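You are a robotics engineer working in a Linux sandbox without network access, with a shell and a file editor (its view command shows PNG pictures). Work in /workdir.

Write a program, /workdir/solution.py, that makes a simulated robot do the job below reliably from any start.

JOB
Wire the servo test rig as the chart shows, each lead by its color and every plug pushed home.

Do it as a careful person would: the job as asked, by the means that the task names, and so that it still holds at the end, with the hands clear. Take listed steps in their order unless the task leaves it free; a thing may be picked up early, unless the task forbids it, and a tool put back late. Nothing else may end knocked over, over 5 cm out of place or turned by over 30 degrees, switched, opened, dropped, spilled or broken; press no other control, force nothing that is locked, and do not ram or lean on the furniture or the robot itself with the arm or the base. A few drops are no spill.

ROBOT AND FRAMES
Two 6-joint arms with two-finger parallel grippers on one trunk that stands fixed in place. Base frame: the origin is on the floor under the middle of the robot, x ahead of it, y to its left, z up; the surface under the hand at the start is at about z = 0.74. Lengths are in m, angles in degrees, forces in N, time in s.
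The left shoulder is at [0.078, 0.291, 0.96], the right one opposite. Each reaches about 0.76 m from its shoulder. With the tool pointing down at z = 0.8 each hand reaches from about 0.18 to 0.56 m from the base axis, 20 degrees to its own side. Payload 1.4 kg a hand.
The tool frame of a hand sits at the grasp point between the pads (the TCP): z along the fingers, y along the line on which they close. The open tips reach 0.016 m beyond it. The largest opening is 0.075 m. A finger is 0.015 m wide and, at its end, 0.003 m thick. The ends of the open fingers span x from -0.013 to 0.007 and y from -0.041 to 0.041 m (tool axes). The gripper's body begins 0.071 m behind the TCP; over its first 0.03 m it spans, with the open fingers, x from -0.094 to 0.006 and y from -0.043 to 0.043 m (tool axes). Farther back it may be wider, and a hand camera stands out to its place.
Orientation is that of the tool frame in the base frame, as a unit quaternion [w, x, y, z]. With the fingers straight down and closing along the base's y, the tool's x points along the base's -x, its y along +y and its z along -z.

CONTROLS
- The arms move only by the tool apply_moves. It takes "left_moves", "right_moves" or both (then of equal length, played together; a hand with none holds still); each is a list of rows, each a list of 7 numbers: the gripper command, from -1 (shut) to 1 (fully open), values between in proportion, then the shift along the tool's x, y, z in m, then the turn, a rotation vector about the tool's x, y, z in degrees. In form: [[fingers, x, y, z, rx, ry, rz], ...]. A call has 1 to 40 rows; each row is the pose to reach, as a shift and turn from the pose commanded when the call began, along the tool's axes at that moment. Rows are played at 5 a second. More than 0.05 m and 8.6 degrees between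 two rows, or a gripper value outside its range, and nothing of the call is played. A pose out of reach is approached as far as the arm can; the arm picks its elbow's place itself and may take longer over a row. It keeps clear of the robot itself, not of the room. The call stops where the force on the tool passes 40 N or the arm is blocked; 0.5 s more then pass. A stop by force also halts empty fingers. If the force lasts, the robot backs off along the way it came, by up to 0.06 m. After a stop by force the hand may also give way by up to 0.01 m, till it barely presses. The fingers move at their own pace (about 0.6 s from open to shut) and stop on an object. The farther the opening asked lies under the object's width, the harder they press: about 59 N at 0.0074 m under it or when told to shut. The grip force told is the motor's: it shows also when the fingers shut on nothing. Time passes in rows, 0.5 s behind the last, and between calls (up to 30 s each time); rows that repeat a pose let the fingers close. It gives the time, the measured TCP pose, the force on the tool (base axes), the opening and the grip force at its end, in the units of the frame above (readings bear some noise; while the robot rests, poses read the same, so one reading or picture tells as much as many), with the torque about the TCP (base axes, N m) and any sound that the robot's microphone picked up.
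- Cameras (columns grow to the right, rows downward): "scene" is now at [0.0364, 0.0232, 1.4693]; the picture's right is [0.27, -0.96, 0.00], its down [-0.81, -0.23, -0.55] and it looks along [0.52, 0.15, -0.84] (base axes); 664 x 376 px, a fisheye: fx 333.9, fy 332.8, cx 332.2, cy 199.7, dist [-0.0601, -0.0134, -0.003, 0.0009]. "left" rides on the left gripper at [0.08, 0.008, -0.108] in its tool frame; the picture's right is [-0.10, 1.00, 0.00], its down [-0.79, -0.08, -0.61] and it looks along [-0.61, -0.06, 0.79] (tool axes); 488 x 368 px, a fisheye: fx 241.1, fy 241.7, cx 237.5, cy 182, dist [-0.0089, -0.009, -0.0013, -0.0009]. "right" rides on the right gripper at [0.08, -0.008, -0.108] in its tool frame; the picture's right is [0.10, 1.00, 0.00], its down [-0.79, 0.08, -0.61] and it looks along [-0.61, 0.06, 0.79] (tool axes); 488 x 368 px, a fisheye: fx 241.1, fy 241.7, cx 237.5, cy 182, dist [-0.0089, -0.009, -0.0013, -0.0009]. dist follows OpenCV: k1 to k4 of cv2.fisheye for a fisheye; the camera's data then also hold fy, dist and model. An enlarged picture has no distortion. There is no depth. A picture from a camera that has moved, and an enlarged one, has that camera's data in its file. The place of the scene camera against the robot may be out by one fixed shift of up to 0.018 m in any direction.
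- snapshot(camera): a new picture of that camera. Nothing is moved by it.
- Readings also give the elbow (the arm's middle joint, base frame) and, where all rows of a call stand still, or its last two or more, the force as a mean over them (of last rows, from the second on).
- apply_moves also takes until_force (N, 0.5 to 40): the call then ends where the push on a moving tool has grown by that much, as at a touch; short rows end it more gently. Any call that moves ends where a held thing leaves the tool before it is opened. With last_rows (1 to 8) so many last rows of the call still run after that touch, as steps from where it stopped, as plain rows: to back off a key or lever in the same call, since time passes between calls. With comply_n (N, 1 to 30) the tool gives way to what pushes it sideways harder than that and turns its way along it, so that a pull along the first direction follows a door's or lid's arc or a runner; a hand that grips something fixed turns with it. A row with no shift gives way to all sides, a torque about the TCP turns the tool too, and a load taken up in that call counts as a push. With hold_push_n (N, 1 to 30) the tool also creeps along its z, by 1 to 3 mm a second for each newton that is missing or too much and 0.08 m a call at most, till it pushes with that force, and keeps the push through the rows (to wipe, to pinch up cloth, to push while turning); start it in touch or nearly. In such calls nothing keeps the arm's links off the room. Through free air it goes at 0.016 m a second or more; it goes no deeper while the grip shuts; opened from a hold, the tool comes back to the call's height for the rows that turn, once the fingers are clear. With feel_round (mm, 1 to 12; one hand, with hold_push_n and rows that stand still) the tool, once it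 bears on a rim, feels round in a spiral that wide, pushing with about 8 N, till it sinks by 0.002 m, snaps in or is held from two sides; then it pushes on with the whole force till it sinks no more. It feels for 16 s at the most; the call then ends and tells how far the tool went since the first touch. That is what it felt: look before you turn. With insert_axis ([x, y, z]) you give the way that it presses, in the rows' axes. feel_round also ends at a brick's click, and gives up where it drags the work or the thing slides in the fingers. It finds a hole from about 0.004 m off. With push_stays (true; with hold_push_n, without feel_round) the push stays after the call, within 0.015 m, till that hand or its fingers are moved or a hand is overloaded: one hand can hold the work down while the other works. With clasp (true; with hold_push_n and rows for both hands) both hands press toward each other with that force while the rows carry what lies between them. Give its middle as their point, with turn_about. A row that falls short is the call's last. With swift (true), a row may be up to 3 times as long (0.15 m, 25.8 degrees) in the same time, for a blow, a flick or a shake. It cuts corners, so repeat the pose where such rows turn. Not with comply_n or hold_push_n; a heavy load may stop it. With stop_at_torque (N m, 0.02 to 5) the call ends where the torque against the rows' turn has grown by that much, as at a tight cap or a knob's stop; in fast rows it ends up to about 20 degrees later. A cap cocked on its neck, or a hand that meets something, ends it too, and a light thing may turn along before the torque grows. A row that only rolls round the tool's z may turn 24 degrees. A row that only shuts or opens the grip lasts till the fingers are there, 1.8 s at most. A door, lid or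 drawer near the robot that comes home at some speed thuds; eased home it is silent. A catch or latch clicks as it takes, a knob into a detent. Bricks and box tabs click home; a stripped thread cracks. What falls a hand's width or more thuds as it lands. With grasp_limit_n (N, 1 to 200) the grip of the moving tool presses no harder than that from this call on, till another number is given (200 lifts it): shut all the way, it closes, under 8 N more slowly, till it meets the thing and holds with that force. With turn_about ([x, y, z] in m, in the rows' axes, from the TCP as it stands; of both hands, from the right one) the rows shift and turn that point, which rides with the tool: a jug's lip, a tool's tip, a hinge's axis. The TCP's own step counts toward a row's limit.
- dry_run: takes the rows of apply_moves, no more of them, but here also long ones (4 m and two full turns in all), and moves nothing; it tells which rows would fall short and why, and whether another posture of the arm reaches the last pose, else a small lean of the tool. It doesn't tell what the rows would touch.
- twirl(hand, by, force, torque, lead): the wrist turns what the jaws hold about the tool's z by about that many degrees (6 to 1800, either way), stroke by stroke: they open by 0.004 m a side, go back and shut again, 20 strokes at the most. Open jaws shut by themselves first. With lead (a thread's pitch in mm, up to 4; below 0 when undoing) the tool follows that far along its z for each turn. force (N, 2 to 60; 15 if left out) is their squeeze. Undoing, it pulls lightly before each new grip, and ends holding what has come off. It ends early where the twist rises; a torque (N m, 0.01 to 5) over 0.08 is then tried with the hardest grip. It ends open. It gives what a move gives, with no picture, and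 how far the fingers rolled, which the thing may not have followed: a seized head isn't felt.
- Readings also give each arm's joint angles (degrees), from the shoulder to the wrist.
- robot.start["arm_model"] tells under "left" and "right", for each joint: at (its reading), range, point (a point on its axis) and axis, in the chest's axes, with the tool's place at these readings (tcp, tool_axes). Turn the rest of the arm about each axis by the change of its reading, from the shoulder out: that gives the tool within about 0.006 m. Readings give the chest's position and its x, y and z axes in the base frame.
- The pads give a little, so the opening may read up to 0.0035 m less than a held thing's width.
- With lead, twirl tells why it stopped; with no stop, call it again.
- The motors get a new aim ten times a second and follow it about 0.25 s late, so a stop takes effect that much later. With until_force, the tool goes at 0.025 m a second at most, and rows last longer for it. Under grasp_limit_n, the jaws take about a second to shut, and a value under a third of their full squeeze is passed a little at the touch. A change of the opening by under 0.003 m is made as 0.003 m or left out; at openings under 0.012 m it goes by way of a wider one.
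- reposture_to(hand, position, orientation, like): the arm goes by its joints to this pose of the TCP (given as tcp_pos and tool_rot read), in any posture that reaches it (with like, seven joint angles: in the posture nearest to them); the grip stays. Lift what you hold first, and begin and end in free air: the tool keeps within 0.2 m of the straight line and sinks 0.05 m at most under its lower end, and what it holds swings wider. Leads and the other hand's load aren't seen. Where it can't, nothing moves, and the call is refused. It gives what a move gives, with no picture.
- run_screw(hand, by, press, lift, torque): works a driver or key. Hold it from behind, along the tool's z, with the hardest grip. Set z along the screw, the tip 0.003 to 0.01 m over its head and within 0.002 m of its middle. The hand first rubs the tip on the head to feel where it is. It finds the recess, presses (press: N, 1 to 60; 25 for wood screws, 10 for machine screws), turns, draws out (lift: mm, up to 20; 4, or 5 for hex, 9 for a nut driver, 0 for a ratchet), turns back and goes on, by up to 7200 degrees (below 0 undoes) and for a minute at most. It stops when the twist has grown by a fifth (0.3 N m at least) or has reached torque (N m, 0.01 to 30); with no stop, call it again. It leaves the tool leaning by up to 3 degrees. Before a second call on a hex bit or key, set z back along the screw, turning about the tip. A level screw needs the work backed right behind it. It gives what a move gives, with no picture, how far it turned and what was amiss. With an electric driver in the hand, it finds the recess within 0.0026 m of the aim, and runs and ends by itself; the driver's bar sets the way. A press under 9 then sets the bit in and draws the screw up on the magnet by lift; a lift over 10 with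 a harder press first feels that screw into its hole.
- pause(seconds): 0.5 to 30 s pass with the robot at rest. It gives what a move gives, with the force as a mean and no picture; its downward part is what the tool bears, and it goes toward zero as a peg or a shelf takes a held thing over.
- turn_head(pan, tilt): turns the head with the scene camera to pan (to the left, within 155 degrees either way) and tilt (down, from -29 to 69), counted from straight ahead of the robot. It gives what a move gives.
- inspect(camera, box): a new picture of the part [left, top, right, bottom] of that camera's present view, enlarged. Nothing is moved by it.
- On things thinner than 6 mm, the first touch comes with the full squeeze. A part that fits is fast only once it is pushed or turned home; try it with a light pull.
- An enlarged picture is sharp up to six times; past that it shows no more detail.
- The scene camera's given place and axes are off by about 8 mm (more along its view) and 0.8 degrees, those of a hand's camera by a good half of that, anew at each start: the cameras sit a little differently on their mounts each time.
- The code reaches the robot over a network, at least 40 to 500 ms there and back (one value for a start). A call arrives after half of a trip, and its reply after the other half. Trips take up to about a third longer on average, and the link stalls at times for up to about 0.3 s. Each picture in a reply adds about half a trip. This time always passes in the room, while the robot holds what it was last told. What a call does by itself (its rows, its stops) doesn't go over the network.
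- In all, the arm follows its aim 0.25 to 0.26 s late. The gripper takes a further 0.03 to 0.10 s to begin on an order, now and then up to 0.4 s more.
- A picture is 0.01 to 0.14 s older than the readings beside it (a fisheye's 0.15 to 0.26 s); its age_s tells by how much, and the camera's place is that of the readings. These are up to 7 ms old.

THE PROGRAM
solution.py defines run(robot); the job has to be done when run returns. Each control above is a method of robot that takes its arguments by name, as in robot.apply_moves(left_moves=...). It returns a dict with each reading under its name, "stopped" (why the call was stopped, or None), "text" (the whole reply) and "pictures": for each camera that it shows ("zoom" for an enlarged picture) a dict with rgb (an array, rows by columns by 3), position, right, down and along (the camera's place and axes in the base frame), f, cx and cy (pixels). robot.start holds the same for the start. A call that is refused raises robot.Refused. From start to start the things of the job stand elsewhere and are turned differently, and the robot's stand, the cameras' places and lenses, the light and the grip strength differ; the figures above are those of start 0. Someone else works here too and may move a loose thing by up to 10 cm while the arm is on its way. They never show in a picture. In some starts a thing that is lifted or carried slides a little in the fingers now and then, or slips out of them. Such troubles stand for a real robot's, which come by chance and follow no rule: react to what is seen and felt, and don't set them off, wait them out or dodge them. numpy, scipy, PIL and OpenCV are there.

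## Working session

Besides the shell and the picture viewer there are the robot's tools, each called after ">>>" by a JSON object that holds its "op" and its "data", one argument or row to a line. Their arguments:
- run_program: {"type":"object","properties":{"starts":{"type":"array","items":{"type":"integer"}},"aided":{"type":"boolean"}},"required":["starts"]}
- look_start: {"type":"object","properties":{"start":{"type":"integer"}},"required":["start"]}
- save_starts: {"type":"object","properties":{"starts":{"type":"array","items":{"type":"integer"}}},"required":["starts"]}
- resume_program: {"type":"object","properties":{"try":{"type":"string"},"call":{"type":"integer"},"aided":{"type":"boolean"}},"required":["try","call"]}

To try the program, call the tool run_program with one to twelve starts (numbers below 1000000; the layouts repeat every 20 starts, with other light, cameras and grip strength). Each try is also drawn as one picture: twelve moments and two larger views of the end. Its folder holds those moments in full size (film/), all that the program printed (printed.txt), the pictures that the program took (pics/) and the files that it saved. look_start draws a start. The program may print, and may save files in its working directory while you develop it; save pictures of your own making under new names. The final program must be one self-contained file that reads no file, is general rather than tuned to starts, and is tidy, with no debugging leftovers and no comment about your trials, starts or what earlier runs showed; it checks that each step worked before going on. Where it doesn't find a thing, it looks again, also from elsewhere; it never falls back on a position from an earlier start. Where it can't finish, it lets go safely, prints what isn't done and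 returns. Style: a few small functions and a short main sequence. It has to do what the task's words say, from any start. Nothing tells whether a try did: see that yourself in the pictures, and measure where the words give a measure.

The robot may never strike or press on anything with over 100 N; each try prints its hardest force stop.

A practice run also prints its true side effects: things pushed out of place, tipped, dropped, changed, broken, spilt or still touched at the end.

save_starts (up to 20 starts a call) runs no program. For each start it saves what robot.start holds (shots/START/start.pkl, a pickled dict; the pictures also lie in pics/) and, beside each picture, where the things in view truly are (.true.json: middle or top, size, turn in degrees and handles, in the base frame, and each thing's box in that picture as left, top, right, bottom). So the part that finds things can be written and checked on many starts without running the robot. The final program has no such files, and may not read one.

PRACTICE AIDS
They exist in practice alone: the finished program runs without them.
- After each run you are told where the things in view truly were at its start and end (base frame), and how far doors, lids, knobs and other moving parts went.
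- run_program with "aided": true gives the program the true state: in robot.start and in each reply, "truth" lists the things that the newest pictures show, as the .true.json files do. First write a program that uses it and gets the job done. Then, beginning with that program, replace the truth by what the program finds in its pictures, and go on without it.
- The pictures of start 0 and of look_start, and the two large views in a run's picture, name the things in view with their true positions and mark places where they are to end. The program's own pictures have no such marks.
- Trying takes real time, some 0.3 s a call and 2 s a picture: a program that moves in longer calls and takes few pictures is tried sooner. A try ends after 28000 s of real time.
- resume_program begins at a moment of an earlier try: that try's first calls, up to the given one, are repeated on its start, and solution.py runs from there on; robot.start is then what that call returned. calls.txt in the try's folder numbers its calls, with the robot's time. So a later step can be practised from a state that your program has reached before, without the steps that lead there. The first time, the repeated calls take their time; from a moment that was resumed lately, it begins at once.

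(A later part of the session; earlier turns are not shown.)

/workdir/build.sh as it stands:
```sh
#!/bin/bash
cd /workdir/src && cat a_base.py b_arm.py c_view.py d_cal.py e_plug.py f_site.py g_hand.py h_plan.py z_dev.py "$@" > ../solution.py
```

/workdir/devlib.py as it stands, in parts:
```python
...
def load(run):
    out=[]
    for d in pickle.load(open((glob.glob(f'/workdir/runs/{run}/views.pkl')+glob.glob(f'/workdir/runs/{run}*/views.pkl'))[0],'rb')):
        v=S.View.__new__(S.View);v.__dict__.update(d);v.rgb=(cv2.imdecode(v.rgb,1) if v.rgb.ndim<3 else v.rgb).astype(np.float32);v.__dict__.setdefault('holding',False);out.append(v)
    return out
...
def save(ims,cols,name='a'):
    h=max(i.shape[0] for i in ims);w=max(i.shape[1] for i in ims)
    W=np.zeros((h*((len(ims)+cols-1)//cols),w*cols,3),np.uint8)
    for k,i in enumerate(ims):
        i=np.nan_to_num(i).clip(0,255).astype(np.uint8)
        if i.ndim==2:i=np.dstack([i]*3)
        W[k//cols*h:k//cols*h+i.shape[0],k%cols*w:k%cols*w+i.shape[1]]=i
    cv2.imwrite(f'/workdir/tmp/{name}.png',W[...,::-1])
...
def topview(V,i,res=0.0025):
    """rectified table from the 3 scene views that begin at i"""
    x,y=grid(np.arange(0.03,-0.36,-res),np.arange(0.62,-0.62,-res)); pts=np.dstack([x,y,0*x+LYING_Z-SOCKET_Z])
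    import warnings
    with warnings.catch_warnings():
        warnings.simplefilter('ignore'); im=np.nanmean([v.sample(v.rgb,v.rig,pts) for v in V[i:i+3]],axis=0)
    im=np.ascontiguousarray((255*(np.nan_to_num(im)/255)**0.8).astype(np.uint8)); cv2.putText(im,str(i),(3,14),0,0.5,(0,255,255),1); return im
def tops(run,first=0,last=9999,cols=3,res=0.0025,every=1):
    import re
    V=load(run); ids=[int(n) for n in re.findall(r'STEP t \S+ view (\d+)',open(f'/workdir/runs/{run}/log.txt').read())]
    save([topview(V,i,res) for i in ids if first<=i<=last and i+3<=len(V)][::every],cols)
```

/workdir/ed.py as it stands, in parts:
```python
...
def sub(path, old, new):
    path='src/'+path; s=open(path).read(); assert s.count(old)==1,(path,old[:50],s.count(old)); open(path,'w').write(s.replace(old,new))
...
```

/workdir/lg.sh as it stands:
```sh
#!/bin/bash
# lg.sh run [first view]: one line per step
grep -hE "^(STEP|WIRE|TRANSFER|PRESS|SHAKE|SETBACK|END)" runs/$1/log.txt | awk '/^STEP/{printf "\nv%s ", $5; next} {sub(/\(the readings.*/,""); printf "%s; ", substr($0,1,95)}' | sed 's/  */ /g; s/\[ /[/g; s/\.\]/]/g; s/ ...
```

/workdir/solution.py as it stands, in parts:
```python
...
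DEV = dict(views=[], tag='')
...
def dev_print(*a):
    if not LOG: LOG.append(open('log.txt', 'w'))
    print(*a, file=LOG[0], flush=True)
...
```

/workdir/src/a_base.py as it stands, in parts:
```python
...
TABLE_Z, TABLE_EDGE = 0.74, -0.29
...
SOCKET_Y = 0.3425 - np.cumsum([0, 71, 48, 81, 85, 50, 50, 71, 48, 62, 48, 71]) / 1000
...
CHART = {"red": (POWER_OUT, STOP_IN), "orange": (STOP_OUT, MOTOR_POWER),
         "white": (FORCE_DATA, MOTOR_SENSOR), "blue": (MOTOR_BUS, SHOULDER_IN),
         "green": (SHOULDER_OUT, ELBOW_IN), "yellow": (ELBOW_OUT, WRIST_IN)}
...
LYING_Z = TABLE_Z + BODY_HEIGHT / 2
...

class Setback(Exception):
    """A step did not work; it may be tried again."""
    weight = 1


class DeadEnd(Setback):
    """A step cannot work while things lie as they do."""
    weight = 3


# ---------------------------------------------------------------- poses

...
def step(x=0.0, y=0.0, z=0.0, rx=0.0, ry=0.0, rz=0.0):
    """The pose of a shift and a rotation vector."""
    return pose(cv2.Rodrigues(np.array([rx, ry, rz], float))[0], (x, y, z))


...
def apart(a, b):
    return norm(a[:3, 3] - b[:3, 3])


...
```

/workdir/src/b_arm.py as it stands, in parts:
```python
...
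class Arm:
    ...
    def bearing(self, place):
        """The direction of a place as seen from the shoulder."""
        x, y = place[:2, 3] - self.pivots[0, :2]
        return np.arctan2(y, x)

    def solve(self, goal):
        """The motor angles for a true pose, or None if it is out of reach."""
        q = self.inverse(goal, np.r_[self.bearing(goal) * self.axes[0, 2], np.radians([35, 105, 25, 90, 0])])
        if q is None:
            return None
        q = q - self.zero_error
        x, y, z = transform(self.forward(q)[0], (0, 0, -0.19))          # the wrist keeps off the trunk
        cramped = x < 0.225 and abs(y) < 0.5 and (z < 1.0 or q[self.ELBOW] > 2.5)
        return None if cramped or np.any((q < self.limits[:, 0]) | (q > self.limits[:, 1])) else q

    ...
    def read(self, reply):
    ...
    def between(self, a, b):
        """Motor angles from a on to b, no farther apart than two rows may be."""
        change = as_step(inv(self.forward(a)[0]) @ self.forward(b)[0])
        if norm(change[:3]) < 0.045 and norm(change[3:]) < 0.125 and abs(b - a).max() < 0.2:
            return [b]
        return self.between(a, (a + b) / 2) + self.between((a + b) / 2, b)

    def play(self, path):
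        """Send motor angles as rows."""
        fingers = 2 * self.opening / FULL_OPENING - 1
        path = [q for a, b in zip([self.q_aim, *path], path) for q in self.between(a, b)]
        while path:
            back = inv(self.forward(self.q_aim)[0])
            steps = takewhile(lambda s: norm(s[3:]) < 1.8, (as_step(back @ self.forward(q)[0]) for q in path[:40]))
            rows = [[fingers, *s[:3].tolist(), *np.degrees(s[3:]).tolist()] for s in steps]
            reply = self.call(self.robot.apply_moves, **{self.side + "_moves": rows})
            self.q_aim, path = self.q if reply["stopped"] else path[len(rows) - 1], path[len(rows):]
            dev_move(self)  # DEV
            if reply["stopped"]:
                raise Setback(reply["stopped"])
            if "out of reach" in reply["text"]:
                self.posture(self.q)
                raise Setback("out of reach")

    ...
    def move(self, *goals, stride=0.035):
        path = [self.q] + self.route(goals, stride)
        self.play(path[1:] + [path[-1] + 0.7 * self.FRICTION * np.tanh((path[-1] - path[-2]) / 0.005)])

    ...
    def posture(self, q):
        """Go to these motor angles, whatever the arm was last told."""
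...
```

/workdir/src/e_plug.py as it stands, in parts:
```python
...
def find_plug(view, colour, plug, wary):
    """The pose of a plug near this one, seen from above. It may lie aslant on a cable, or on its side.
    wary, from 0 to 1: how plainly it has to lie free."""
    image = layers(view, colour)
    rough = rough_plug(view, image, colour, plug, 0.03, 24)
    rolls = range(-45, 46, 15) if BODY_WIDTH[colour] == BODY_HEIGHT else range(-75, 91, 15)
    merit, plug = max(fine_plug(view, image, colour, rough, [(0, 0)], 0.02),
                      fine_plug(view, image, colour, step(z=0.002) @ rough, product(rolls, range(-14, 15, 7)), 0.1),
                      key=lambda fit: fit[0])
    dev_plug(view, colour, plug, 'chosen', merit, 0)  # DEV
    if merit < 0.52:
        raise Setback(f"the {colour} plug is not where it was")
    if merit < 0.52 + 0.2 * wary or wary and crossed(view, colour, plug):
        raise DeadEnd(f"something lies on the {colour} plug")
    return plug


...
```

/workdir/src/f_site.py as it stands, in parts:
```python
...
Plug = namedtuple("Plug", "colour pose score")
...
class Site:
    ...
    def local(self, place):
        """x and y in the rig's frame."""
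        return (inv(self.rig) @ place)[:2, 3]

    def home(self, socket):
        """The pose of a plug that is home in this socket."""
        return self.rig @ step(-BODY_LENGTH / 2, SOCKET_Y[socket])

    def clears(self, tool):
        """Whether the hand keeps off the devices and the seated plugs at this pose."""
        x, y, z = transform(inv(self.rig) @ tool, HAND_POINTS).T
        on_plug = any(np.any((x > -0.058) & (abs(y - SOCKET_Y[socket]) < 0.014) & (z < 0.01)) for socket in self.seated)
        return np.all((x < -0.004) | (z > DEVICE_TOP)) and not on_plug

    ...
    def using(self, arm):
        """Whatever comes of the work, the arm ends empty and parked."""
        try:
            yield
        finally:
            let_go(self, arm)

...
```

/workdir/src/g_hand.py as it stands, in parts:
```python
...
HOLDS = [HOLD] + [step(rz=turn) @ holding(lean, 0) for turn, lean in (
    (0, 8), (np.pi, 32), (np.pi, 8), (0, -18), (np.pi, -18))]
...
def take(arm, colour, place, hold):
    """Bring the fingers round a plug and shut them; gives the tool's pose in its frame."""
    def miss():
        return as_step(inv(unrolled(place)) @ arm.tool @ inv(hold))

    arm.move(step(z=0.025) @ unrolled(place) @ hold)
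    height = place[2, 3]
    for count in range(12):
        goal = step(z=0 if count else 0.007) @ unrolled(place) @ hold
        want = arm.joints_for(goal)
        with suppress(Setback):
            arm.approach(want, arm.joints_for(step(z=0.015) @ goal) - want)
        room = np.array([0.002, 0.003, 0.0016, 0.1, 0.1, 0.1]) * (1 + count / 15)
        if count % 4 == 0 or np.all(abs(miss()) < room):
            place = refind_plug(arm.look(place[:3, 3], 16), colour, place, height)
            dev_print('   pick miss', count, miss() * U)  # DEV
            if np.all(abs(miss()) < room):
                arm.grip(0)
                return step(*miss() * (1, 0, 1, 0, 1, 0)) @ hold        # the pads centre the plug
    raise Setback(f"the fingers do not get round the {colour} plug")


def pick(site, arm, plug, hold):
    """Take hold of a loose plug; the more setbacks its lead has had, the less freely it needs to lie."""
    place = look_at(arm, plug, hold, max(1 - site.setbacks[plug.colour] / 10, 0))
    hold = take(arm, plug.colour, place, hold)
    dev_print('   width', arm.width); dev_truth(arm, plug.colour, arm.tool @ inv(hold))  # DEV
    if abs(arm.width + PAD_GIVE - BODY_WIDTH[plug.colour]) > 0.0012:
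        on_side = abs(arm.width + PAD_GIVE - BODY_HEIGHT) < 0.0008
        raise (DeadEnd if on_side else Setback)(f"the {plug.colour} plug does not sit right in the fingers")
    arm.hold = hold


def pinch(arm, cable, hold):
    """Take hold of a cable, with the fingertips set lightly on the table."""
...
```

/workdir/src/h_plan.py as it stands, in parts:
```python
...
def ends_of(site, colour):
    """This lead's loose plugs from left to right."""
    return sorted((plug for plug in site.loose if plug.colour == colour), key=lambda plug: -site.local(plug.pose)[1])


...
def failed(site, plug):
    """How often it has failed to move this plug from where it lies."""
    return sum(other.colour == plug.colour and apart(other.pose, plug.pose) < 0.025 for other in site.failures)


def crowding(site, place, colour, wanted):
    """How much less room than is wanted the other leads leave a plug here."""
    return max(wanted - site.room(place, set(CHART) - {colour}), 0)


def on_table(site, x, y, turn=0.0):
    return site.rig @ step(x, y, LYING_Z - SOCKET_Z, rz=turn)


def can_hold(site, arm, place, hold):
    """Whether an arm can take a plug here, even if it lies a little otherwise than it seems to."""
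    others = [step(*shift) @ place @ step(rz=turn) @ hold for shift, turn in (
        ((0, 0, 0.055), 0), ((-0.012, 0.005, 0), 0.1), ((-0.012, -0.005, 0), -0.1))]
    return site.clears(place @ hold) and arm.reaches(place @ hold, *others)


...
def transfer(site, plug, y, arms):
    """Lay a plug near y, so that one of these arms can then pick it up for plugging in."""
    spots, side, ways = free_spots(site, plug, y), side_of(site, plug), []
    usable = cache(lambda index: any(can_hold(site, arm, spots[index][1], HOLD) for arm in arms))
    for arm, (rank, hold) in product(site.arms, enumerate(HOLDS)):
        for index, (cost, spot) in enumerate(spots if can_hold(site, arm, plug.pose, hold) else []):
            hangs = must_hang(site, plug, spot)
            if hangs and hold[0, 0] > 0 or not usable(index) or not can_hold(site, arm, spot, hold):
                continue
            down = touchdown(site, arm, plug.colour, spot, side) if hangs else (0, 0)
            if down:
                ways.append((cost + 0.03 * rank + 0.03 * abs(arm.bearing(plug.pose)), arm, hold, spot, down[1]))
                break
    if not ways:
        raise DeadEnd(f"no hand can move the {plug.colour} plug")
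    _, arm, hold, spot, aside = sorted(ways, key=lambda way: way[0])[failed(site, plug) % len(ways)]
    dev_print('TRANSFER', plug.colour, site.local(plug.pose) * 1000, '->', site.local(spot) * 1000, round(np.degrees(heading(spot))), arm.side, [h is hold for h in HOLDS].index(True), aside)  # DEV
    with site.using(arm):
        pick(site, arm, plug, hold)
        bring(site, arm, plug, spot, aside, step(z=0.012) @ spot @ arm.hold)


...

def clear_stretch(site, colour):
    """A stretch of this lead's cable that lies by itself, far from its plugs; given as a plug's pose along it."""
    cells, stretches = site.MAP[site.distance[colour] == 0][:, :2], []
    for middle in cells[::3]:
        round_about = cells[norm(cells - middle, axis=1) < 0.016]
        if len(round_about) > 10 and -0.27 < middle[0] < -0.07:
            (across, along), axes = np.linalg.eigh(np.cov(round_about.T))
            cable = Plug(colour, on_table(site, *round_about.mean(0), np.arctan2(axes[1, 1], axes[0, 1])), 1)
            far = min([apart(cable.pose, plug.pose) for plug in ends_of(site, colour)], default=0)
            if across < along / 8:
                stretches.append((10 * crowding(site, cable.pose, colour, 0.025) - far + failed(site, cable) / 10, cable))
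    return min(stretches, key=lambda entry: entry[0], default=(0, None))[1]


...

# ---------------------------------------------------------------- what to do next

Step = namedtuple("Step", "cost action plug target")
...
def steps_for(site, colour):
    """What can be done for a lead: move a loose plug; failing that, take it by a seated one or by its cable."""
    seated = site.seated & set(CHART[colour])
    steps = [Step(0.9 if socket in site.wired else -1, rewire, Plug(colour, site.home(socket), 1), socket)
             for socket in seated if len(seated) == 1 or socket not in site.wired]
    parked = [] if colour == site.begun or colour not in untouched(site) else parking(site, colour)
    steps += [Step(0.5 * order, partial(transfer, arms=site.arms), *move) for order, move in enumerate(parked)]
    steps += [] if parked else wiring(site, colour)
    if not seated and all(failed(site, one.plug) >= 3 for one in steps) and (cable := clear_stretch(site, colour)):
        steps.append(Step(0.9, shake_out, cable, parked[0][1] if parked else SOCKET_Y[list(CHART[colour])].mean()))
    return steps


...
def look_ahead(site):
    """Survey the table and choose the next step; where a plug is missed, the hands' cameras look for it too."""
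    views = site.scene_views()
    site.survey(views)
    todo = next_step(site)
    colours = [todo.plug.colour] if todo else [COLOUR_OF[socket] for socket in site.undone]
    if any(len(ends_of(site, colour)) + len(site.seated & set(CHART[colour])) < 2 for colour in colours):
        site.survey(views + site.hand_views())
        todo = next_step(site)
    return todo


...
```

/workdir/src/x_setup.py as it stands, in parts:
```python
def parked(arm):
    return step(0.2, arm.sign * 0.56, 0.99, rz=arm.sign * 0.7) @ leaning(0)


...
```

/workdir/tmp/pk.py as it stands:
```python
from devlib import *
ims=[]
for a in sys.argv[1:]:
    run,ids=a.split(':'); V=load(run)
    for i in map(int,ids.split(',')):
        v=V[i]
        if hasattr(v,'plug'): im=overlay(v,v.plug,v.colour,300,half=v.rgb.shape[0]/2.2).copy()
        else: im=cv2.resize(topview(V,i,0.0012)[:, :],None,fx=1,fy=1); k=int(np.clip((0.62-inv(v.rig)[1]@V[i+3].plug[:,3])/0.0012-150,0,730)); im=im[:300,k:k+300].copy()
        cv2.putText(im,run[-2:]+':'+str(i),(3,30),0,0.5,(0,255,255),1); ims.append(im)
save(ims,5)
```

```bash
cd /workdir && cat pk.py; cat devlib.py | head -80
```

```text
# pk.py run:id,id,... : hand views with the fitted plug; a step's first id gives the top view round y (id@y in mm)
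from devlib import *
ims=[]
for a in sys.argv[1:]:
    run,ids=a.split(':'); V=load(run)
    for t in ids.split(','):
        i=int(t.split('@')[0]); v=V[i]
        if '@' in t: im=topview(V,i,0.0012); k=int(np.clip((0.62-int(t.split('@')[1])/1000)/0.0012-150,0,730)); im=im[:300,k:k+300].copy()
        elif hasattr(v,'plug'): im=overlay(v,v.plug,v.colour,300,half=v.rgb.shape[0]/2.2).copy()
        else: im=cv2.resize((255*(v.rgb/255)**0.7).astype(np.uint8),(300,300),interpolation=cv2.INTER_AREA)[::-1,::-1].copy()
        cv2.putText(im,run[-2:]+':'+str(i),(3,30),0,0.5,(0,255,255),1); ims.append(im)
save(ims,5)
import pickle,sys,cv2,numpy as np,glob
sys.path.insert(0,'/workdir')
import solution as S
from solution import *
np.set_printoptions(precision=2,suppress=True,linewidth=200)
def load(run):
    out=[]
    for d in pickle.load(open((glob.glob(f'/workdir/runs/{run}/views.pkl')+glob.glob(f'/workdir/runs/{run}*/views.pkl'))[0],'rb')):
        v=S.View.__new__(S.View);v.__dict__.update(d);v.rgb=(cv2.imdecode(v.rgb,1) if v.rgb.ndim<3 else v.rgb).astype(np.float32);v.__dict__.setdefault('holding',False);out.append(v)
    return out
class Fake:
    def __init__(s,k): s.start=pickle.load(open(f'/workdir/shots/{k}/start.pkl','rb'))
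def save(ims,cols,name='a'):
    h=max(i.shape[0] for i in ims);w=max(i.shape[1] for i in ims)
    W=np.zeros((h*((len(ims)+cols-1)//cols),w*cols,3),np.uint8)
    for k,i in enumerate(ims):
        i=np.nan_to_num(i).clip(0,255).astype(np.uint8)
        if i.ndim==2:i=np.dstack([i]*3)
        W[k//cols*h:k//cols*h+i.shape[0],k%cols*w:k%cols*w+i.shape[1]]=i
    cv2.imwrite(f'/workdir/tmp/{name}.png',W[...,::-1])
S.dev_print=lambda *a:None
def overlay(v,plug,colour,size=300,half=None):
    im=np.ascontiguousarray((255*(v.rgb/255)**0.7).astype(np.uint8))
    c=v.project(plug,[(-0.004,0,0)])[0]; h=half or 0.032*v.f/norm(plug[:3,3]-v.camera[:3,3])
    s=size/(2*h); M=np.array([[s,0,size/2-s*c[0]],[0,s,size/2-s*c[1]]])
    im=cv2.warpAffine(im,M,(size,size))
    p,a,r,o=plug_outline(v,plug,colour)
    for uv in v.project(plug,p+o*r[:,None]): cv2.circle(im,tuple(int(t) for t in (M@[*uv,1])*16),20,(255,0,255),-1,cv2.LINE_AA,4)
    if hasattr(v,'dev') and len(v.dev['found']):
        for uv in v.project(np.eye(4),v.dev['found']): cv2.circle(im,tuple(int(t) for t in (M@[*uv,1])*16),12,(0,255,255),-1,cv2.LINE_AA,4)
    return im[::-1,::-1] if hasattr(v,'side') else im
def table_colour0(V,side):
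    v=[v for v in V if getattr(v,'side',None)==side][0]
    return np.median(v.rgb[:150].reshape(-1,3),axis=0)
def truth_plug(v,colour):
    ts=[t for t in v.truth if t['name']==colour+' plug']
    t=min(ts,key=lambda t:norm(v.tool[:2,3]-t['centre'][:2]))
    return step(*t['centre'],rz=np.radians(t['yaw']+90))@step(x=(SLEEVE_LENGTH-PIN_LENGTH[colour])/2)
def shifts2(r,s):
    x,y=grid(np.arange(-r,r+1e-9,s),np.arange(-r,r+1e-9,s)); return np.c_[x.ravel(),y.ravel(),0*x.ravel()]
def show(run,ids,cols=6,size=300,half=None):
    V=load(run); ims=[]
    for i in ids:
        v=V[i]
        if hasattr(v,'plug'):
            src=v.rgb
            if hasattr(v,'seen'):
                src=v.rgb.copy()
                for uv in v.project(v.seen,EDGES[0]):
                    if 0<=uv[0]<src.shape[1] and 0<=uv[1]<src.shape[0]: src[int(uv[1]+.5)-0:int(uv[1]+.5)+1,int(uv[0]+.5):int(uv[0]+.5)+1]=(255,0,0)
            keep=v.rgb; v.rgb=src; im=overlay(v,v.plug,v.colour,size,half).copy(); v.rgb=keep
        else:
            im=cv2.resize((255*(v.rgb/255)**0.7).astype(np.uint8),(size,size),interpolation=cv2.INTER_AREA)
            if hasattr(v,'side'): im=im[::-1,::-1].copy()
        cv2.putText(im,str(i),(3,14),0,0.5,(0,255,255),1); ims.append(im)
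    save(ims,cols)
def topview(V,i,res=0.0025):
    """rectified table from the 3 scene views that begin at i"""
    x,y=grid(np.arange(0.03,-0.36,-res),np.arange(0.62,-0.62,-res)); pts=np.dstack([x,y,0*x+LYING_Z-SOCKET_Z])
    import warnings
    with warnings.catch_warnings():
        warnings.simplefilter('ignore'); im=np.nanmean([v.sample(v.rgb,v.rig,pts) for v in V[i:i+3]],axis=0)
    im=np.ascontiguousarray((255*(np.nan_to_num(im)/255)**0.8).astype(np.uint8)); cv2.putText(im,str(i),(3,14),0,0.5,(0,255,255),1); return im
def tops(run,first=0,last=9999,cols=3,res=0.0025,every=1):
    import re
    V=load(run); ids=[int(n) for n in re.findall(r'STEP t \S+ view (\d+)',open(f'/workdir/runs/{run}/log.txt').read())]
    save([topview(V,i,res) for i in ids if first<=i<=last and i+3<=len(V)][::every],cols)
```

```bash
cd /workdir && ./py pk.py 027_start29:56@34,59,60,61,62,63@34,66,67,68,69@34
```

```text
(no output)
```

View /workdir/tmp/a.png

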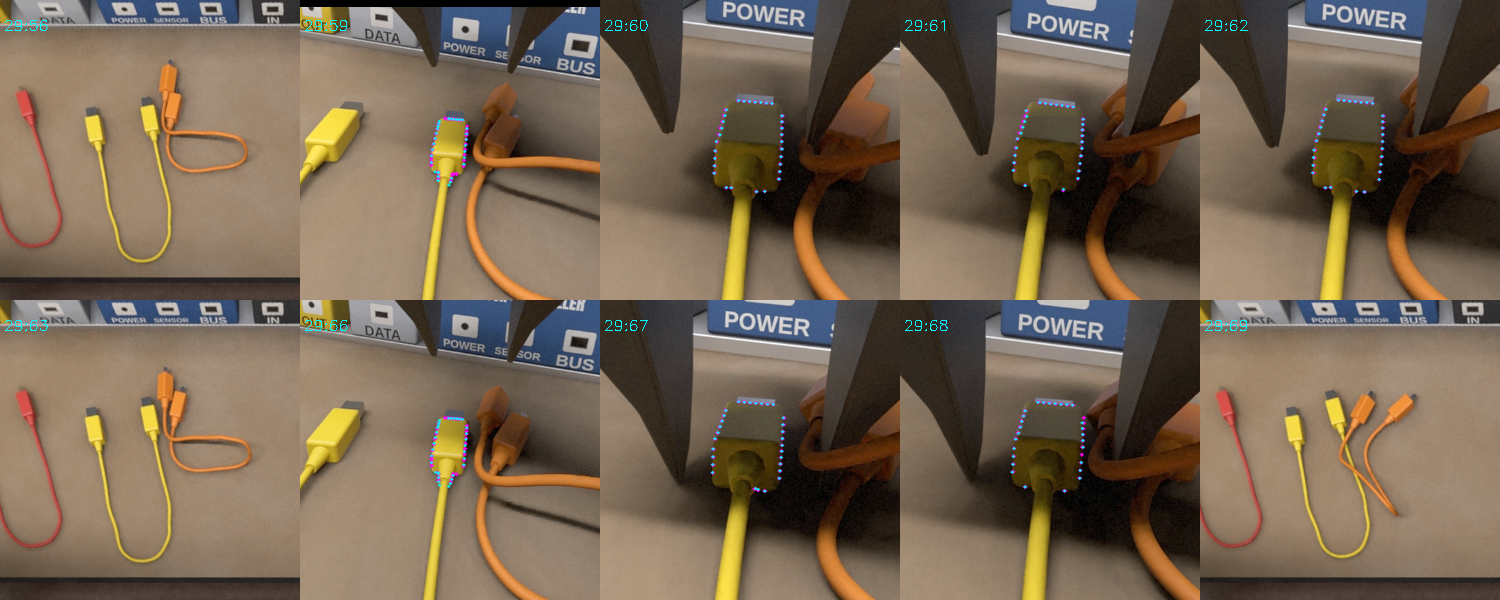

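```bash
cd /workdir && cat > tmp/ends.py <<'E'
from devlib import *
import re
ims=[]
for run in sys.argv[1:]:
    V=load(run); ids=[int(n) for n in re.findall(r'STEP t \S+ view (\d+)',open(f'/workdir/runs/{run}/log.txt').read())]
    ids=[i for i in ids if i+3<=len(V)]
    im=topview(V,ids[-1],0.0016); cv2.putText(im,run,(40,14),0,0.5,(0,255,255),1); ims.append(im)
save(ims,2)
E
./py tmp/ends.py 027_start23 027_start27 027_start50 027_start51 027_start35 027_start36; for s in 36; do ./lg.sh 027_start$s | tail -32; done
```

```text
v198 W red [-95 187] >1 l b16 0; 
v213 W orange [-64 475] >4 l b-11 -0.12; !! width; 
v219 W orange [-65 473] >4 l b-11 -0.12; !! width; 
v225 T orange [-66 470] >[-95 60] 1 l 0 -0.12; 
v232 W orange [-97 53] >2 l b10 -0.12; 
v245 W orange [-150 126] >4 l b-11 0; 
v258 W blue [-112 319] >7 l b-29 0.12; 
v276 W blue [-112 9] >6 l b-22 0; 
v289 T yellow [-98 -287] >[-125 -320] 1 r 1 0; !! width; 
v295 T yellow [-97 -290] >[-125 -260] -56 r 2 0; !! width; 
v303 PRESS yellow 11 right; 
v322 T yellow [-132 -402] >[-125 -280] -56 r 2 0; !! width; 
v330 PRESS yellow 11 right; 
v345 T yellow [-138 -300] >[-75 -280] 1 l 0 0; 
v351 W yellow [-74 -273] >10 r b22 0; !! width; 
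v357 PRESS yellow 11 right; 
v371 T yellow [-129 -380] >[-125 -280] -56 r 2 0; !! width; 
v377 PRESS yellow 11 right; 
v393 T yellow [-133 -293] >[-95 -280] -56 r 3 0; 
v399 T yellow [-94 -292] >[-75 -260] 1 l 0 0; !! is not where it was; 
v403 T yellow [-94 -292] >[-125 -320] 1 r 1 0; 
v411 W yellow [-126 -319] >10 r b22 0; !! width; 
v417 W yellow [-127 -320] >10 r b22 0; !! width; 
v423 T white [-91 -502] >[-95 -80] 1 r 0 0.06; 
v429 W white [-95 3] >3 l b0 -0.12; 
v442 W white [-126 19] >5 l b-17 0; 
v457 T yellow [-127 -320] >[-95 -280] 1 r 1 0; 
v463 W yellow [-92 -287] >10 r b22 0; !! width; 
v469 T yellow [-92 -285] >[-95 -260] 1 r 1 0; !! width; 
v475 PRESS yellow 11 right; 
v490 T yellow [-115 -372] >[-125 -280] -56 r 2 0; !! stopped in row 12 (right hand): the held thing l the tool
```

View /workdir/tmp/a.png

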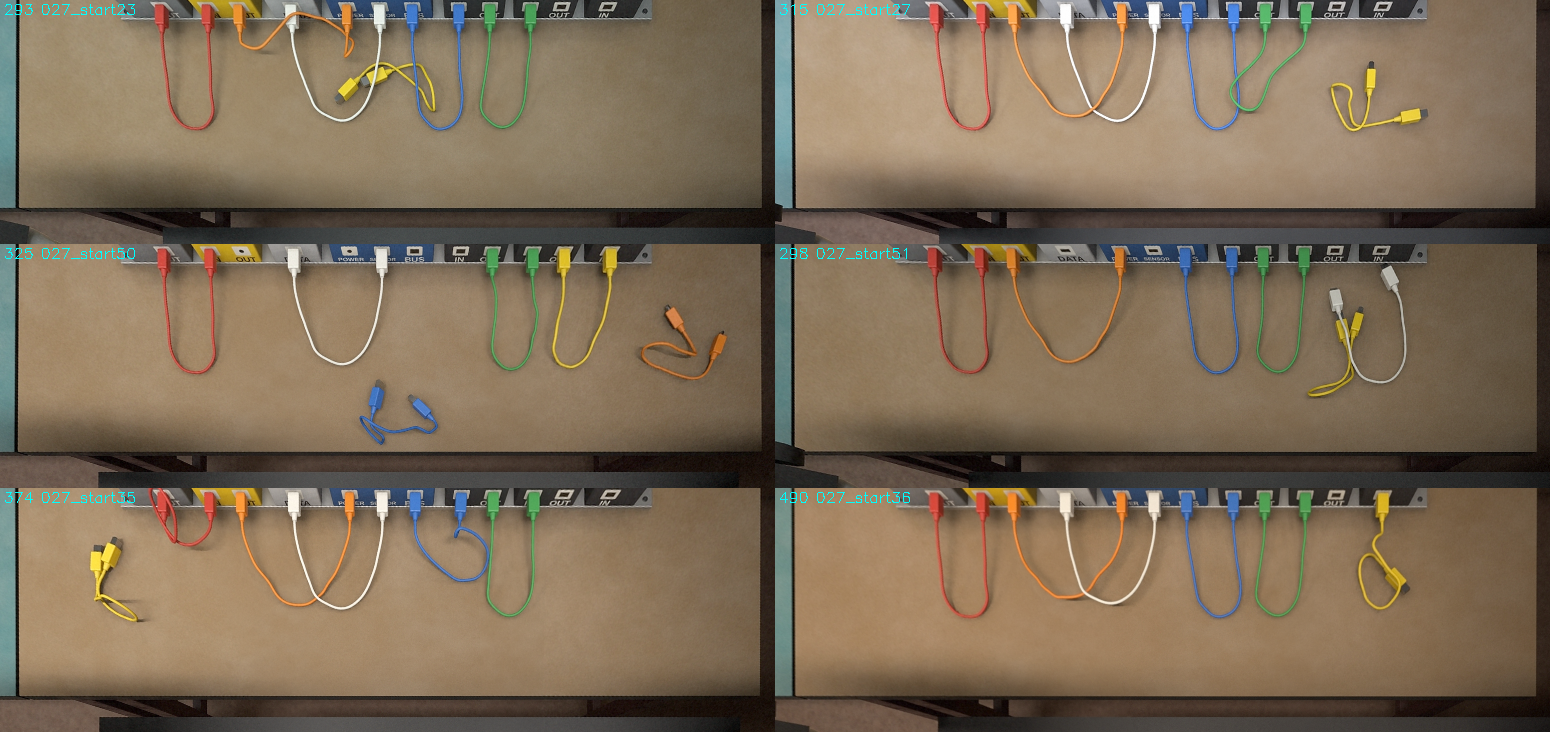

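```bash
cd /workdir && ./lg.sh 027_start50 | grep -E "blue" ; echo; ./lg.sh 027_start35 | grep -E "blue|red"; echo;  ./lg.sh 027_start27 | grep -E "green"; ./py -c "
from devlib import *
tops('027_start50',0,330,4,0.0032,1)"
```

```text
v42 W blue [-57 372] >6 l b-34 -0.06; 
v57 W blue [-55 -116] >7 r b28 0; 
v159 T blue [-154 -228] >[-95 -80] -85 r 2 0; !! covered the blue plug; 
v163 !! no hand can move the blue plug; 
v166 !! no hand can take the blue cable; 
v169 SHAKE blue [-110 -224 ] >[-140 60] right; 
v172 W blue [-129 4] >7 r b28 0; !! covered the blue plug; 
v176 W blue [-96 40] >6 l b-34 -0.12; !! covered the blue plug; 
v180 SHAKE blue [-87 86.25] >[-140 -60] left; 
v183 W blue [-122 -107] >6 r b35 0; 
v205 !! no hand can move the blue plug; 
v208 PRESS blue 6 right; !! is not where it was; 
v212 PRESS blue 6 right; !! is not where it was; 
v277 !! no hand can move the blue plug; 
v280 PRESS blue 6 left; !! is not where it was; 
v284 !! no hand can move the blue plug; 
v287 PRESS blue 6 left; !! has slid in the fingers; 
v296 W blue [-154 -66] >7 r b28 0; !! has moved; 
v305 W blue [-154 -70] >7 r b28 0; !! width; 
v311 W blue [-109 -45] >6 r b35 0.12; !! has slid in the fingers; 
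v319 T blue [-232 -55] >[-95 -120] 1 r 1 0; !! width; 

v55 W red [-83 224] >0 l b11 0; 
v69 W red [-102 165] >1 l b2 0; 
v109 W blue [-75 348] >6 l b-33 -0.06; !! stopped in row 16 (left hand): the held thing left the tool; the com
v116 T blue [-71 279] >[-95 -120] -1 l 0 0.12; 
v122 W blue [-139 91] >7 r b27 0.06; !! covered the blue plug; 
v132 SHAKE blue [-268 175.38] >[-140 -60] left; !! out of reach; 
v141 SHAKE blue [-244 112 ] >[-140 -60] left; 
v150 T blue [-25 -64] >[-95 20] -29 r 5 0; 
v161 T blue [-177 -35] >[-95 -120] -1 l 0 0; 
v169 W blue [-96 -118] >7 r b27 0; 
v182 W blue [-146 -42] >6 r b33 0; !! width; 
v188 W blue [-146 -42] >6 r b33 0; !! width; 
v194 T blue [-146 -42] >[-75 -20] 85 l 2 0; !! width; 
v201 PRESS blue 7 right; 
v221 W blue [-111 -52] >6 r b33 0; 
v234 T red [-150 -106] >[-75 120] 28 r 0 -0.12; 
v241 W red [-68 114] >0 l b11 -0.09; !! width; 
v247 W red [-67 115] >0 l b11 -0.09; !! width; 
v253 T red [-67 116] >[-95 340] -1 l 0 -0.09; !! width; 
v259 W red [-58 -94] >1 l b2 0.09; !! is not where it was; 
v263 W red [-56 -98] >1 l b2 0.09; !! is not where it was; 
v267 !! no hand can move the red plug; 
v270 SHAKE red [-155 -1 ] >[-140 340] left; 
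v273 T red [-183 308] >[-95 280] -1 l 1 0; 
v279 W red [-90 282] >1 l b2 0; 
v294 W red [-154 373] >0 l b11 0; 
v350 T yellow [-89 465] >[-155 -120] -1 l 1 -0.06; !! covered the yellow plug; 
v366 T yellow [-89 465] >[-155 -120] -1 l 0 -0.06; !! covered the yellow plug; 

v74 W green [-80 -228] >8 r b33 0; 
v88 W green [-106 -268] >9 r b27 0; 
```

View /workdir/tmp/a.png

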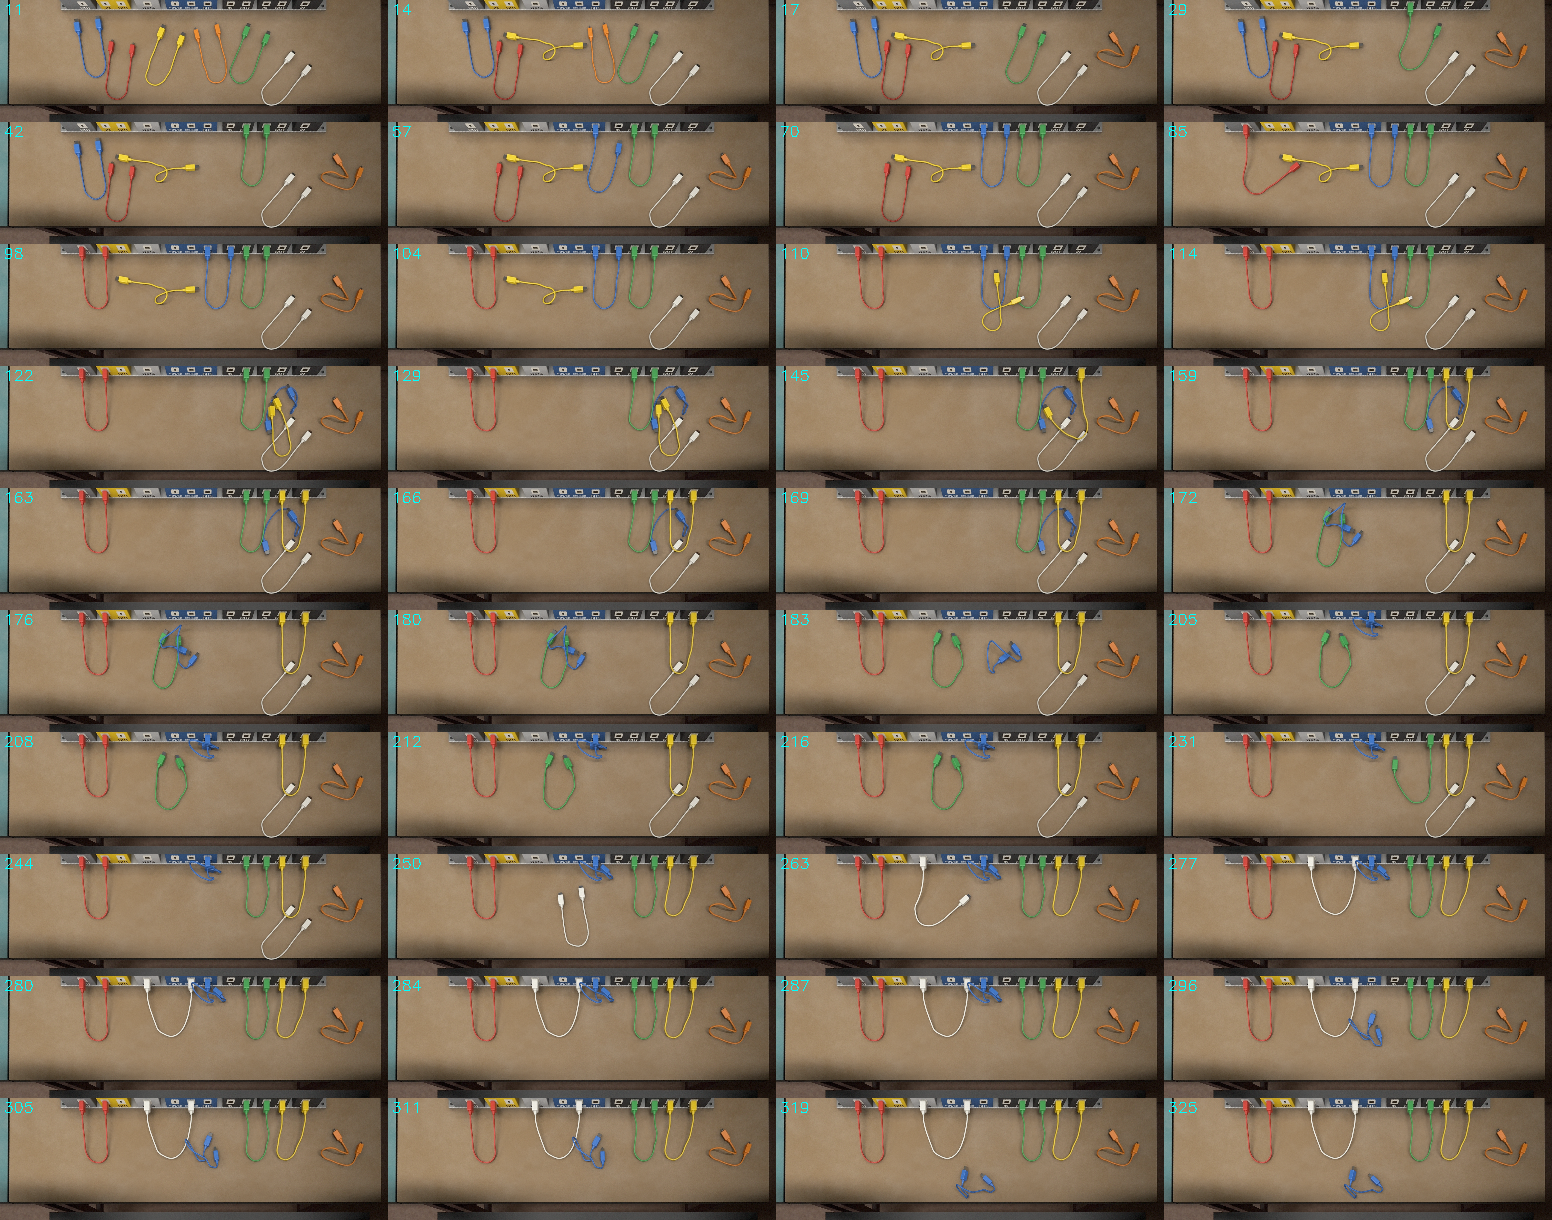

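```bash
cd /workdir && rm -rf old/src8 && cp -r src old/src8 && cat > tmp/e1.py <<'E'
import sys; sys.path.insert(0,'/workdir')
from ed import *
between('a_base.py','class Setback(Exception):','# ---------------------------------------------------------------- poses','''class Setback(Exception):
    """A step did not work. Once the weights add up to 3, it is no use while things lie as they do."""

    def __init__(self, reason, weight=1):
        super().__init__(reason)
        self.weight = weight


''')
sub('b_arm.py','''        if q is None:
            raise Setback("out of reach")''','''        if q is None:
            raise Setback("out of reach", 2)''')
sub('b_arm.py','''                self.posture(self.q)
                raise Setback("out of reach")''','''                self.posture(self.q)
                raise Setback("out of reach", 2)''')
sub('e_plug.py','raise Setback(f"the {colour} plug is not where it was")','raise Setback(f"the {colour} plug is not where it was", 2)')
sub('e_plug.py','raise DeadEnd(f"something lies on the {colour} plug")','raise Setback(f"something lies on the {colour} plug", 3)')
sub('g_hand.py','''raise (DeadEnd if on_side else Setback)(f"the {plug.colour} plug does not sit right in the fingers")''','''raise Setback(f"the {plug.colour} plug does not sit right in the fingers", 3 if on_side else 2)''')
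sub('g_hand.py','''raise Setback(f"the fingers do not get round the {colour} plug")''','''raise Setback(f"the fingers do not get round the {colour} plug", 2)''')
sub('h_plan.py','raise DeadEnd(f"no hand can move the {plug.colour} plug")','raise Setback(f"no hand can move the {plug.colour} plug", 3)')
between('h_plan.py','def clear_stretch(site, colour):','# ---------------------------------------------------------------- what to do next','''def clear_stretch(site, colour, plug):
    """A stretch of cable that lies by itself behind this plug, given as a plug's pose along it; or None.
    For a plug that does not show, the stretch lies far from the lead's other end."""
    cells, stretches = site.MAP[site.distance[colour] == 0][:, :2], []
    for middle in cells[::2]:
        round_about = cells[norm(cells - middle, axis=1) < 0.016]
        if len(round_about) > 10 and -0.26 < middle[0] < -0.06:
            (across, along), axes = np.linalg.eigh(np.cov(round_about.T))
            cable = Plug(colour, on_table(site, *round_about.mean(0), np.arctan2(axes[1, 1], axes[0, 1])), 1)
            clear = min([apart(cable.pose, end) for end in site.ends(colour)], default=1)
            off = apart(cable.pose, plug.pose @ step(x=-0.065)) if plug else -clear
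            if across < along / 8 and clear > 0.045:
                stretches.append((off + 10 * crowding(site, cable.pose, colour, 0.02) + failed(site, cable) / 30, cable))
    return min(stretches, key=lambda entry: entry[0], default=(0, None))[1]


def drag(site, cable, plug):
    """Draw a plug that cannot be taken over the table by its cable: clear of other leads and of its own other end."""
    others = [end for end in site.ends(plug.colour) if end is not plug.pose]

    def cost(shift):
        place, pushed = shift @ plug.pose, shift[:3, 3].dot((plug.pose - cable.pose)[:3, 3]) > 0.002
        ploughs = max(crowding(site, step(*share * shift[:3, 3]) @ cable.pose, plug.colour, 0.02) for share in (0.3, 0.6, 1))
        return (5 * crowding(site, place, plug.colour, 0.035) + 5 * ploughs + 0.1 * pushed + abs(site.local(place)[0] + 0.12) / 2
                + sum(abs(apart(place, end) - 0.15) for end in others) + (abs(site.local(place)[1]) > 0.54))

    shifts = sorted((step(0.08 * np.cos(angle), 0.08 * np.sin(angle)) for angle in np.arange(12) * np.pi / 6), key=cost)
    arms = sorted(site.arms, key=lambda arm: abs(arm.bearing(cable.pose)))
    for shift, hold, arm, flip in product(shifts[:6], (HOLDS[1], HOLDS[4]), arms, (0, np.pi)):
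        place = cable.pose @ step(rz=flip)
        if can_hold(site, arm, step(z=TABLE_Z - LYING_Z) @ place, hold) and can_hold(site, arm, shift @ place, hold):
            dev_print('DRAG', cable.colour, site.local(plug.pose) * 1000, 'at', site.local(cable.pose) * 1000, 'by', shift[:2, 3] * 1000, arm.side)  # DEV
            with site.using(arm):
                pinch(arm, cable._replace(pose=place), hold)
                site.resets[plug.colour] += 1
                return arm.move(step(z=0.012) @ place @ hold, step(z=0.012) @ shift @ place @ hold, stride=0.012)
    raise Setback(f"no hand can take the {cable.colour} cable", 3)


''')
sub('h_plan.py','''    if not seated and all(failed(site, one.plug) >= 3 for one in steps) and (cable := clear_stretch(site, colour)):
        steps.append(Step(0.9, shake_out, cable, parked[0][1] if parked else SOCKET_Y[list(CHART[colour])].mean()))
    return steps''','''    stuck = [plug for plug in ends_of(site, colour) if failed(site, plug) >= 3] + [None] * (len(site.ends(colour)) < 2)
    for plug in stuck:
        if cable := clear_stretch(site, colour, plug):
            steps.append(Step(0.95 if site.resets[colour] % 3 == 2 else 0.85, drag, cable, plug or cable))
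    return steps''')
sub('h_plan.py','''"""What can be done for a lead: move a loose plug; failing that, take it by a seated one or by its cable."""''','''"""What can be done for a lead: move a loose plug; failing that, take it by its cable or by a seated plug."""''')
sub('h_plan.py','''    if any(len(ends_of(site, colour)) + len(site.seated & set(CHART[colour])) < 2 for colour in colours):''','''    if any(len(site.ends(colour)) < 2 for colour in colours):''')
sub('f_site.py','''    def clears(self, tool):''','''    def ends(self, colour):
        """The poses of this lead's plugs, loose or seated."""
        seated = [self.home(socket) for socket in CHART[colour] if socket in self.seated]
        return seated + [plug.pose for plug in self.loose if plug.colour == colour]

    def clears(self, tool):''')
E
python3 tmp/e1.py; sed -i 's/SHAKE/DRAG/' lg.sh; ./build.sh; grep -n DeadEnd solution.py toy.py tmp/t3.py; cat toy.py; cat tmp/t3.py
```

```text
toy.py:32:        if fail and fail(plug): raise DeadEnd('toy')
from devlib import *
import re,time,os
def site_of(run,first=None):
    k=int(run.split('start')[1]); cachef=f'/workdir/tmp/site_{run}_{first}.pkl'
    s=Site.__new__(Site); r=Fake(k%20); s.robot=r; s.arms=[Arm(r,'left'),Arm(r,'right')]
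    s.seated,s.wired,s.loose=set(),set(),[]; s.setbacks,s.resets,s.failures,s.begun=Counter(),Counter(),[],None
    if os.path.exists(cachef):
        z,s.rig,s.seated,loose,s.distance=pickle.load(open(cachef,'rb')); s.loose=[Plug(*p) for p in loose]
    else:
        V=load(run)
        ids=[int(n) for n in re.findall(r'STEP t \S+ view (\d+)',open(f'/workdir/runs/{run}/log.txt').read())]
        i=ids[0] if first is None else first
        z=[[v for v in V if getattr(v,'side',None)==a.side][-1].zero for a in s.arms]
        s.rig=V[i].rig; s.survey(V[i:i+3])
        pickle.dump((z,s.rig,s.seated,[tuple(p) for p in s.loose],s.distance),open(cachef,'wb'))
    for a,zz in zip(s.arms,z): a.zero_error=zz; a.q=a.q_aim=Arm.PARKED
    s.wired=set(s.seated)
    return s
def redraw(s,colour):
    ends=[s.local(p.pose) for p in ends_of(s,colour)]+[s.local(s.home(k)) for k in s.seated&set(CHART[colour])]
    lead=np.zeros(s.MAP_X.shape,np.uint8)
    if len(ends)==2:
        a,b=ends; d=norm(a-b); sag=np.sqrt(max(0.34**2-d*d,0))/2*0.85
        t=np.linspace(0,1,200)[:,None]; p=a+(b-a)*(0.5-0.5*np.cos(np.pi*t)); p[:,0]-=sag*np.sin(np.pi*t[:,0])
        for x,y in p: cv2.circle(lead,(int((y+0.62)/0.002),int((x+0.31)/0.002)),1,1,-1)
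    s.distance[colour]=distance_transform_edt(lead==0)*0.002
def simulate(s,out,fail=None):
    st={}
    def play(self,path): self.q=self.q_aim=path[-1]; st['rows']=st.get('rows',0)+len(path)
    Arm.play=play
    def pick(site,arm,plug,hold):
        if fail and fail(plug): raise DeadEnd('toy')
        st.update(plug=plug,hung=None,h=[h is hold for h in HOLDS].index(True)); arm.hold=hold; arm.width=0.015
        arm.q=arm.q_aim=arm.joints_for(plug.pose@hold)
    def pinch(arm,cable,hold): pick(None,arm,cable._replace(score=7),hold); out.append('PINCH')
    def pull_out(site,arm,socket):
        p=Plug(COLOUR_OF[socket],site.home(socket)@step(-0.05,0,0.01),1); s.seated.discard(socket); s.wired.discard(socket); s.loose.append(p); pick(None,arm,p._replace(score=7),HOLD); st['plug']=p; out.append('PULL')
    real_land=simulate.__dict__.setdefault('land',S.land)
    def land(site,arm,spot,aside):
        real_land(site,arm,spot,aside); st['hung']=(spot,aside)
    def settle(arm):
        p=st['plug']; s.loose=[o for o in s.loose if o is not p]
        if st['hung']:
            spot,aside=st['hung']; s.loose=[o for o in s.loose if o.colour!=p.colour]; y=s.local(spot)[1]
            if aside: s.loose.append(Plug(p.colour,on_table(s,-0.13,y+np.sign(aside)*np.interp(abs(aside),(.06,.2),(.075,.175)),np.sign(aside)*0.5),1))
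            else: s.loose+=[Plug(p.colour,on_table(s,-0.1,y+k*0.08,k*0.5),1) for k in (1,-1)]
        return 'H%+d'%round(st['hung'][1]*100) if st['hung'] else ''
    def let_go(site,arm):
        if arm.hold is not None:
            p=st['plug']; spot=arm.tool@inv(arm.hold); spot=step(*spot[:2,3],LYING_Z,rz=heading(spot)); h=settle(arm)
            if h!='H+0': s.loose.append(Plug(p.colour,spot,1))
            out.append('%s%d %s %d>%d,%d/%d%s'%(arm.side[0],st['h'],p.colour[0].upper(),s.local(p.pose)[1]*100,s.local(spot)[1]*100,s.local(spot)[0]*100,np.degrees(heading(spot)),h))
            redraw(s,p.colour)
        arm.hold=None; arm.q=arm.q_aim=Arm.PARKED
    def plug_in(site,arm,socket):
        p=st['plug']; h=settle(arm); s.seated.add(socket); s.wired.add(socket); arm.hold=None; redraw(s,p.colour)
        out.append('%s:%s%d(%d)%s'%(arm.side[0],p.colour[0].upper(),socket,s.local(p.pose)[1]*100,h))
    S.pick,S.pinch,S.pull_out,S.land,S.plug_in,S.let_go=pick,pinch,pull_out,land,plug_in,let_go
    for _ in range(40):
        n=next_step(s)
        if n is None: break
        try: n.action(s,n.plug,n.target)
        except Setback as e: out.append('!'+n.plug.colour+' '+str(e)[:14]); s.setbacks[n.plug.colour]+=1; s.failures+=[n.plug]*e.weight
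if __name__=='__main__':
  for run in sys.argv[1:]:
    s=site_of(run); out=[]
    t=time.time(); print(run,round(s.rig[0,3],2),round(s.rig[1,3],2),len(s.loose),end=': ')
    simulate(s,out)
    print('; '.join(out),'|',len(s.wired),'%.0fs'%(time.time()-t),flush=True)
from toy import *
import random
for run in sys.argv[2:]:
    random.seed(int(sys.argv[1])+len(run))
    s=site_of(run); out=[]; bad={}
    def fail(plug):
        if plug.score==7: return False
        key=(plug.colour,*np.round(plug.pose[:2,3],2))
        return bad.setdefault(key,random.random()<0.35)
    t=time.time(); print(run,round(s.rig[0,3],2),round(s.rig[1,3],2),len(s.loose),end=': ')
    simulate(s,out,fail)
    print('; '.join(out).replace(' toy',''),'|',len(s.wired),'%.0fs'%(time.time()-t),flush=True)
```

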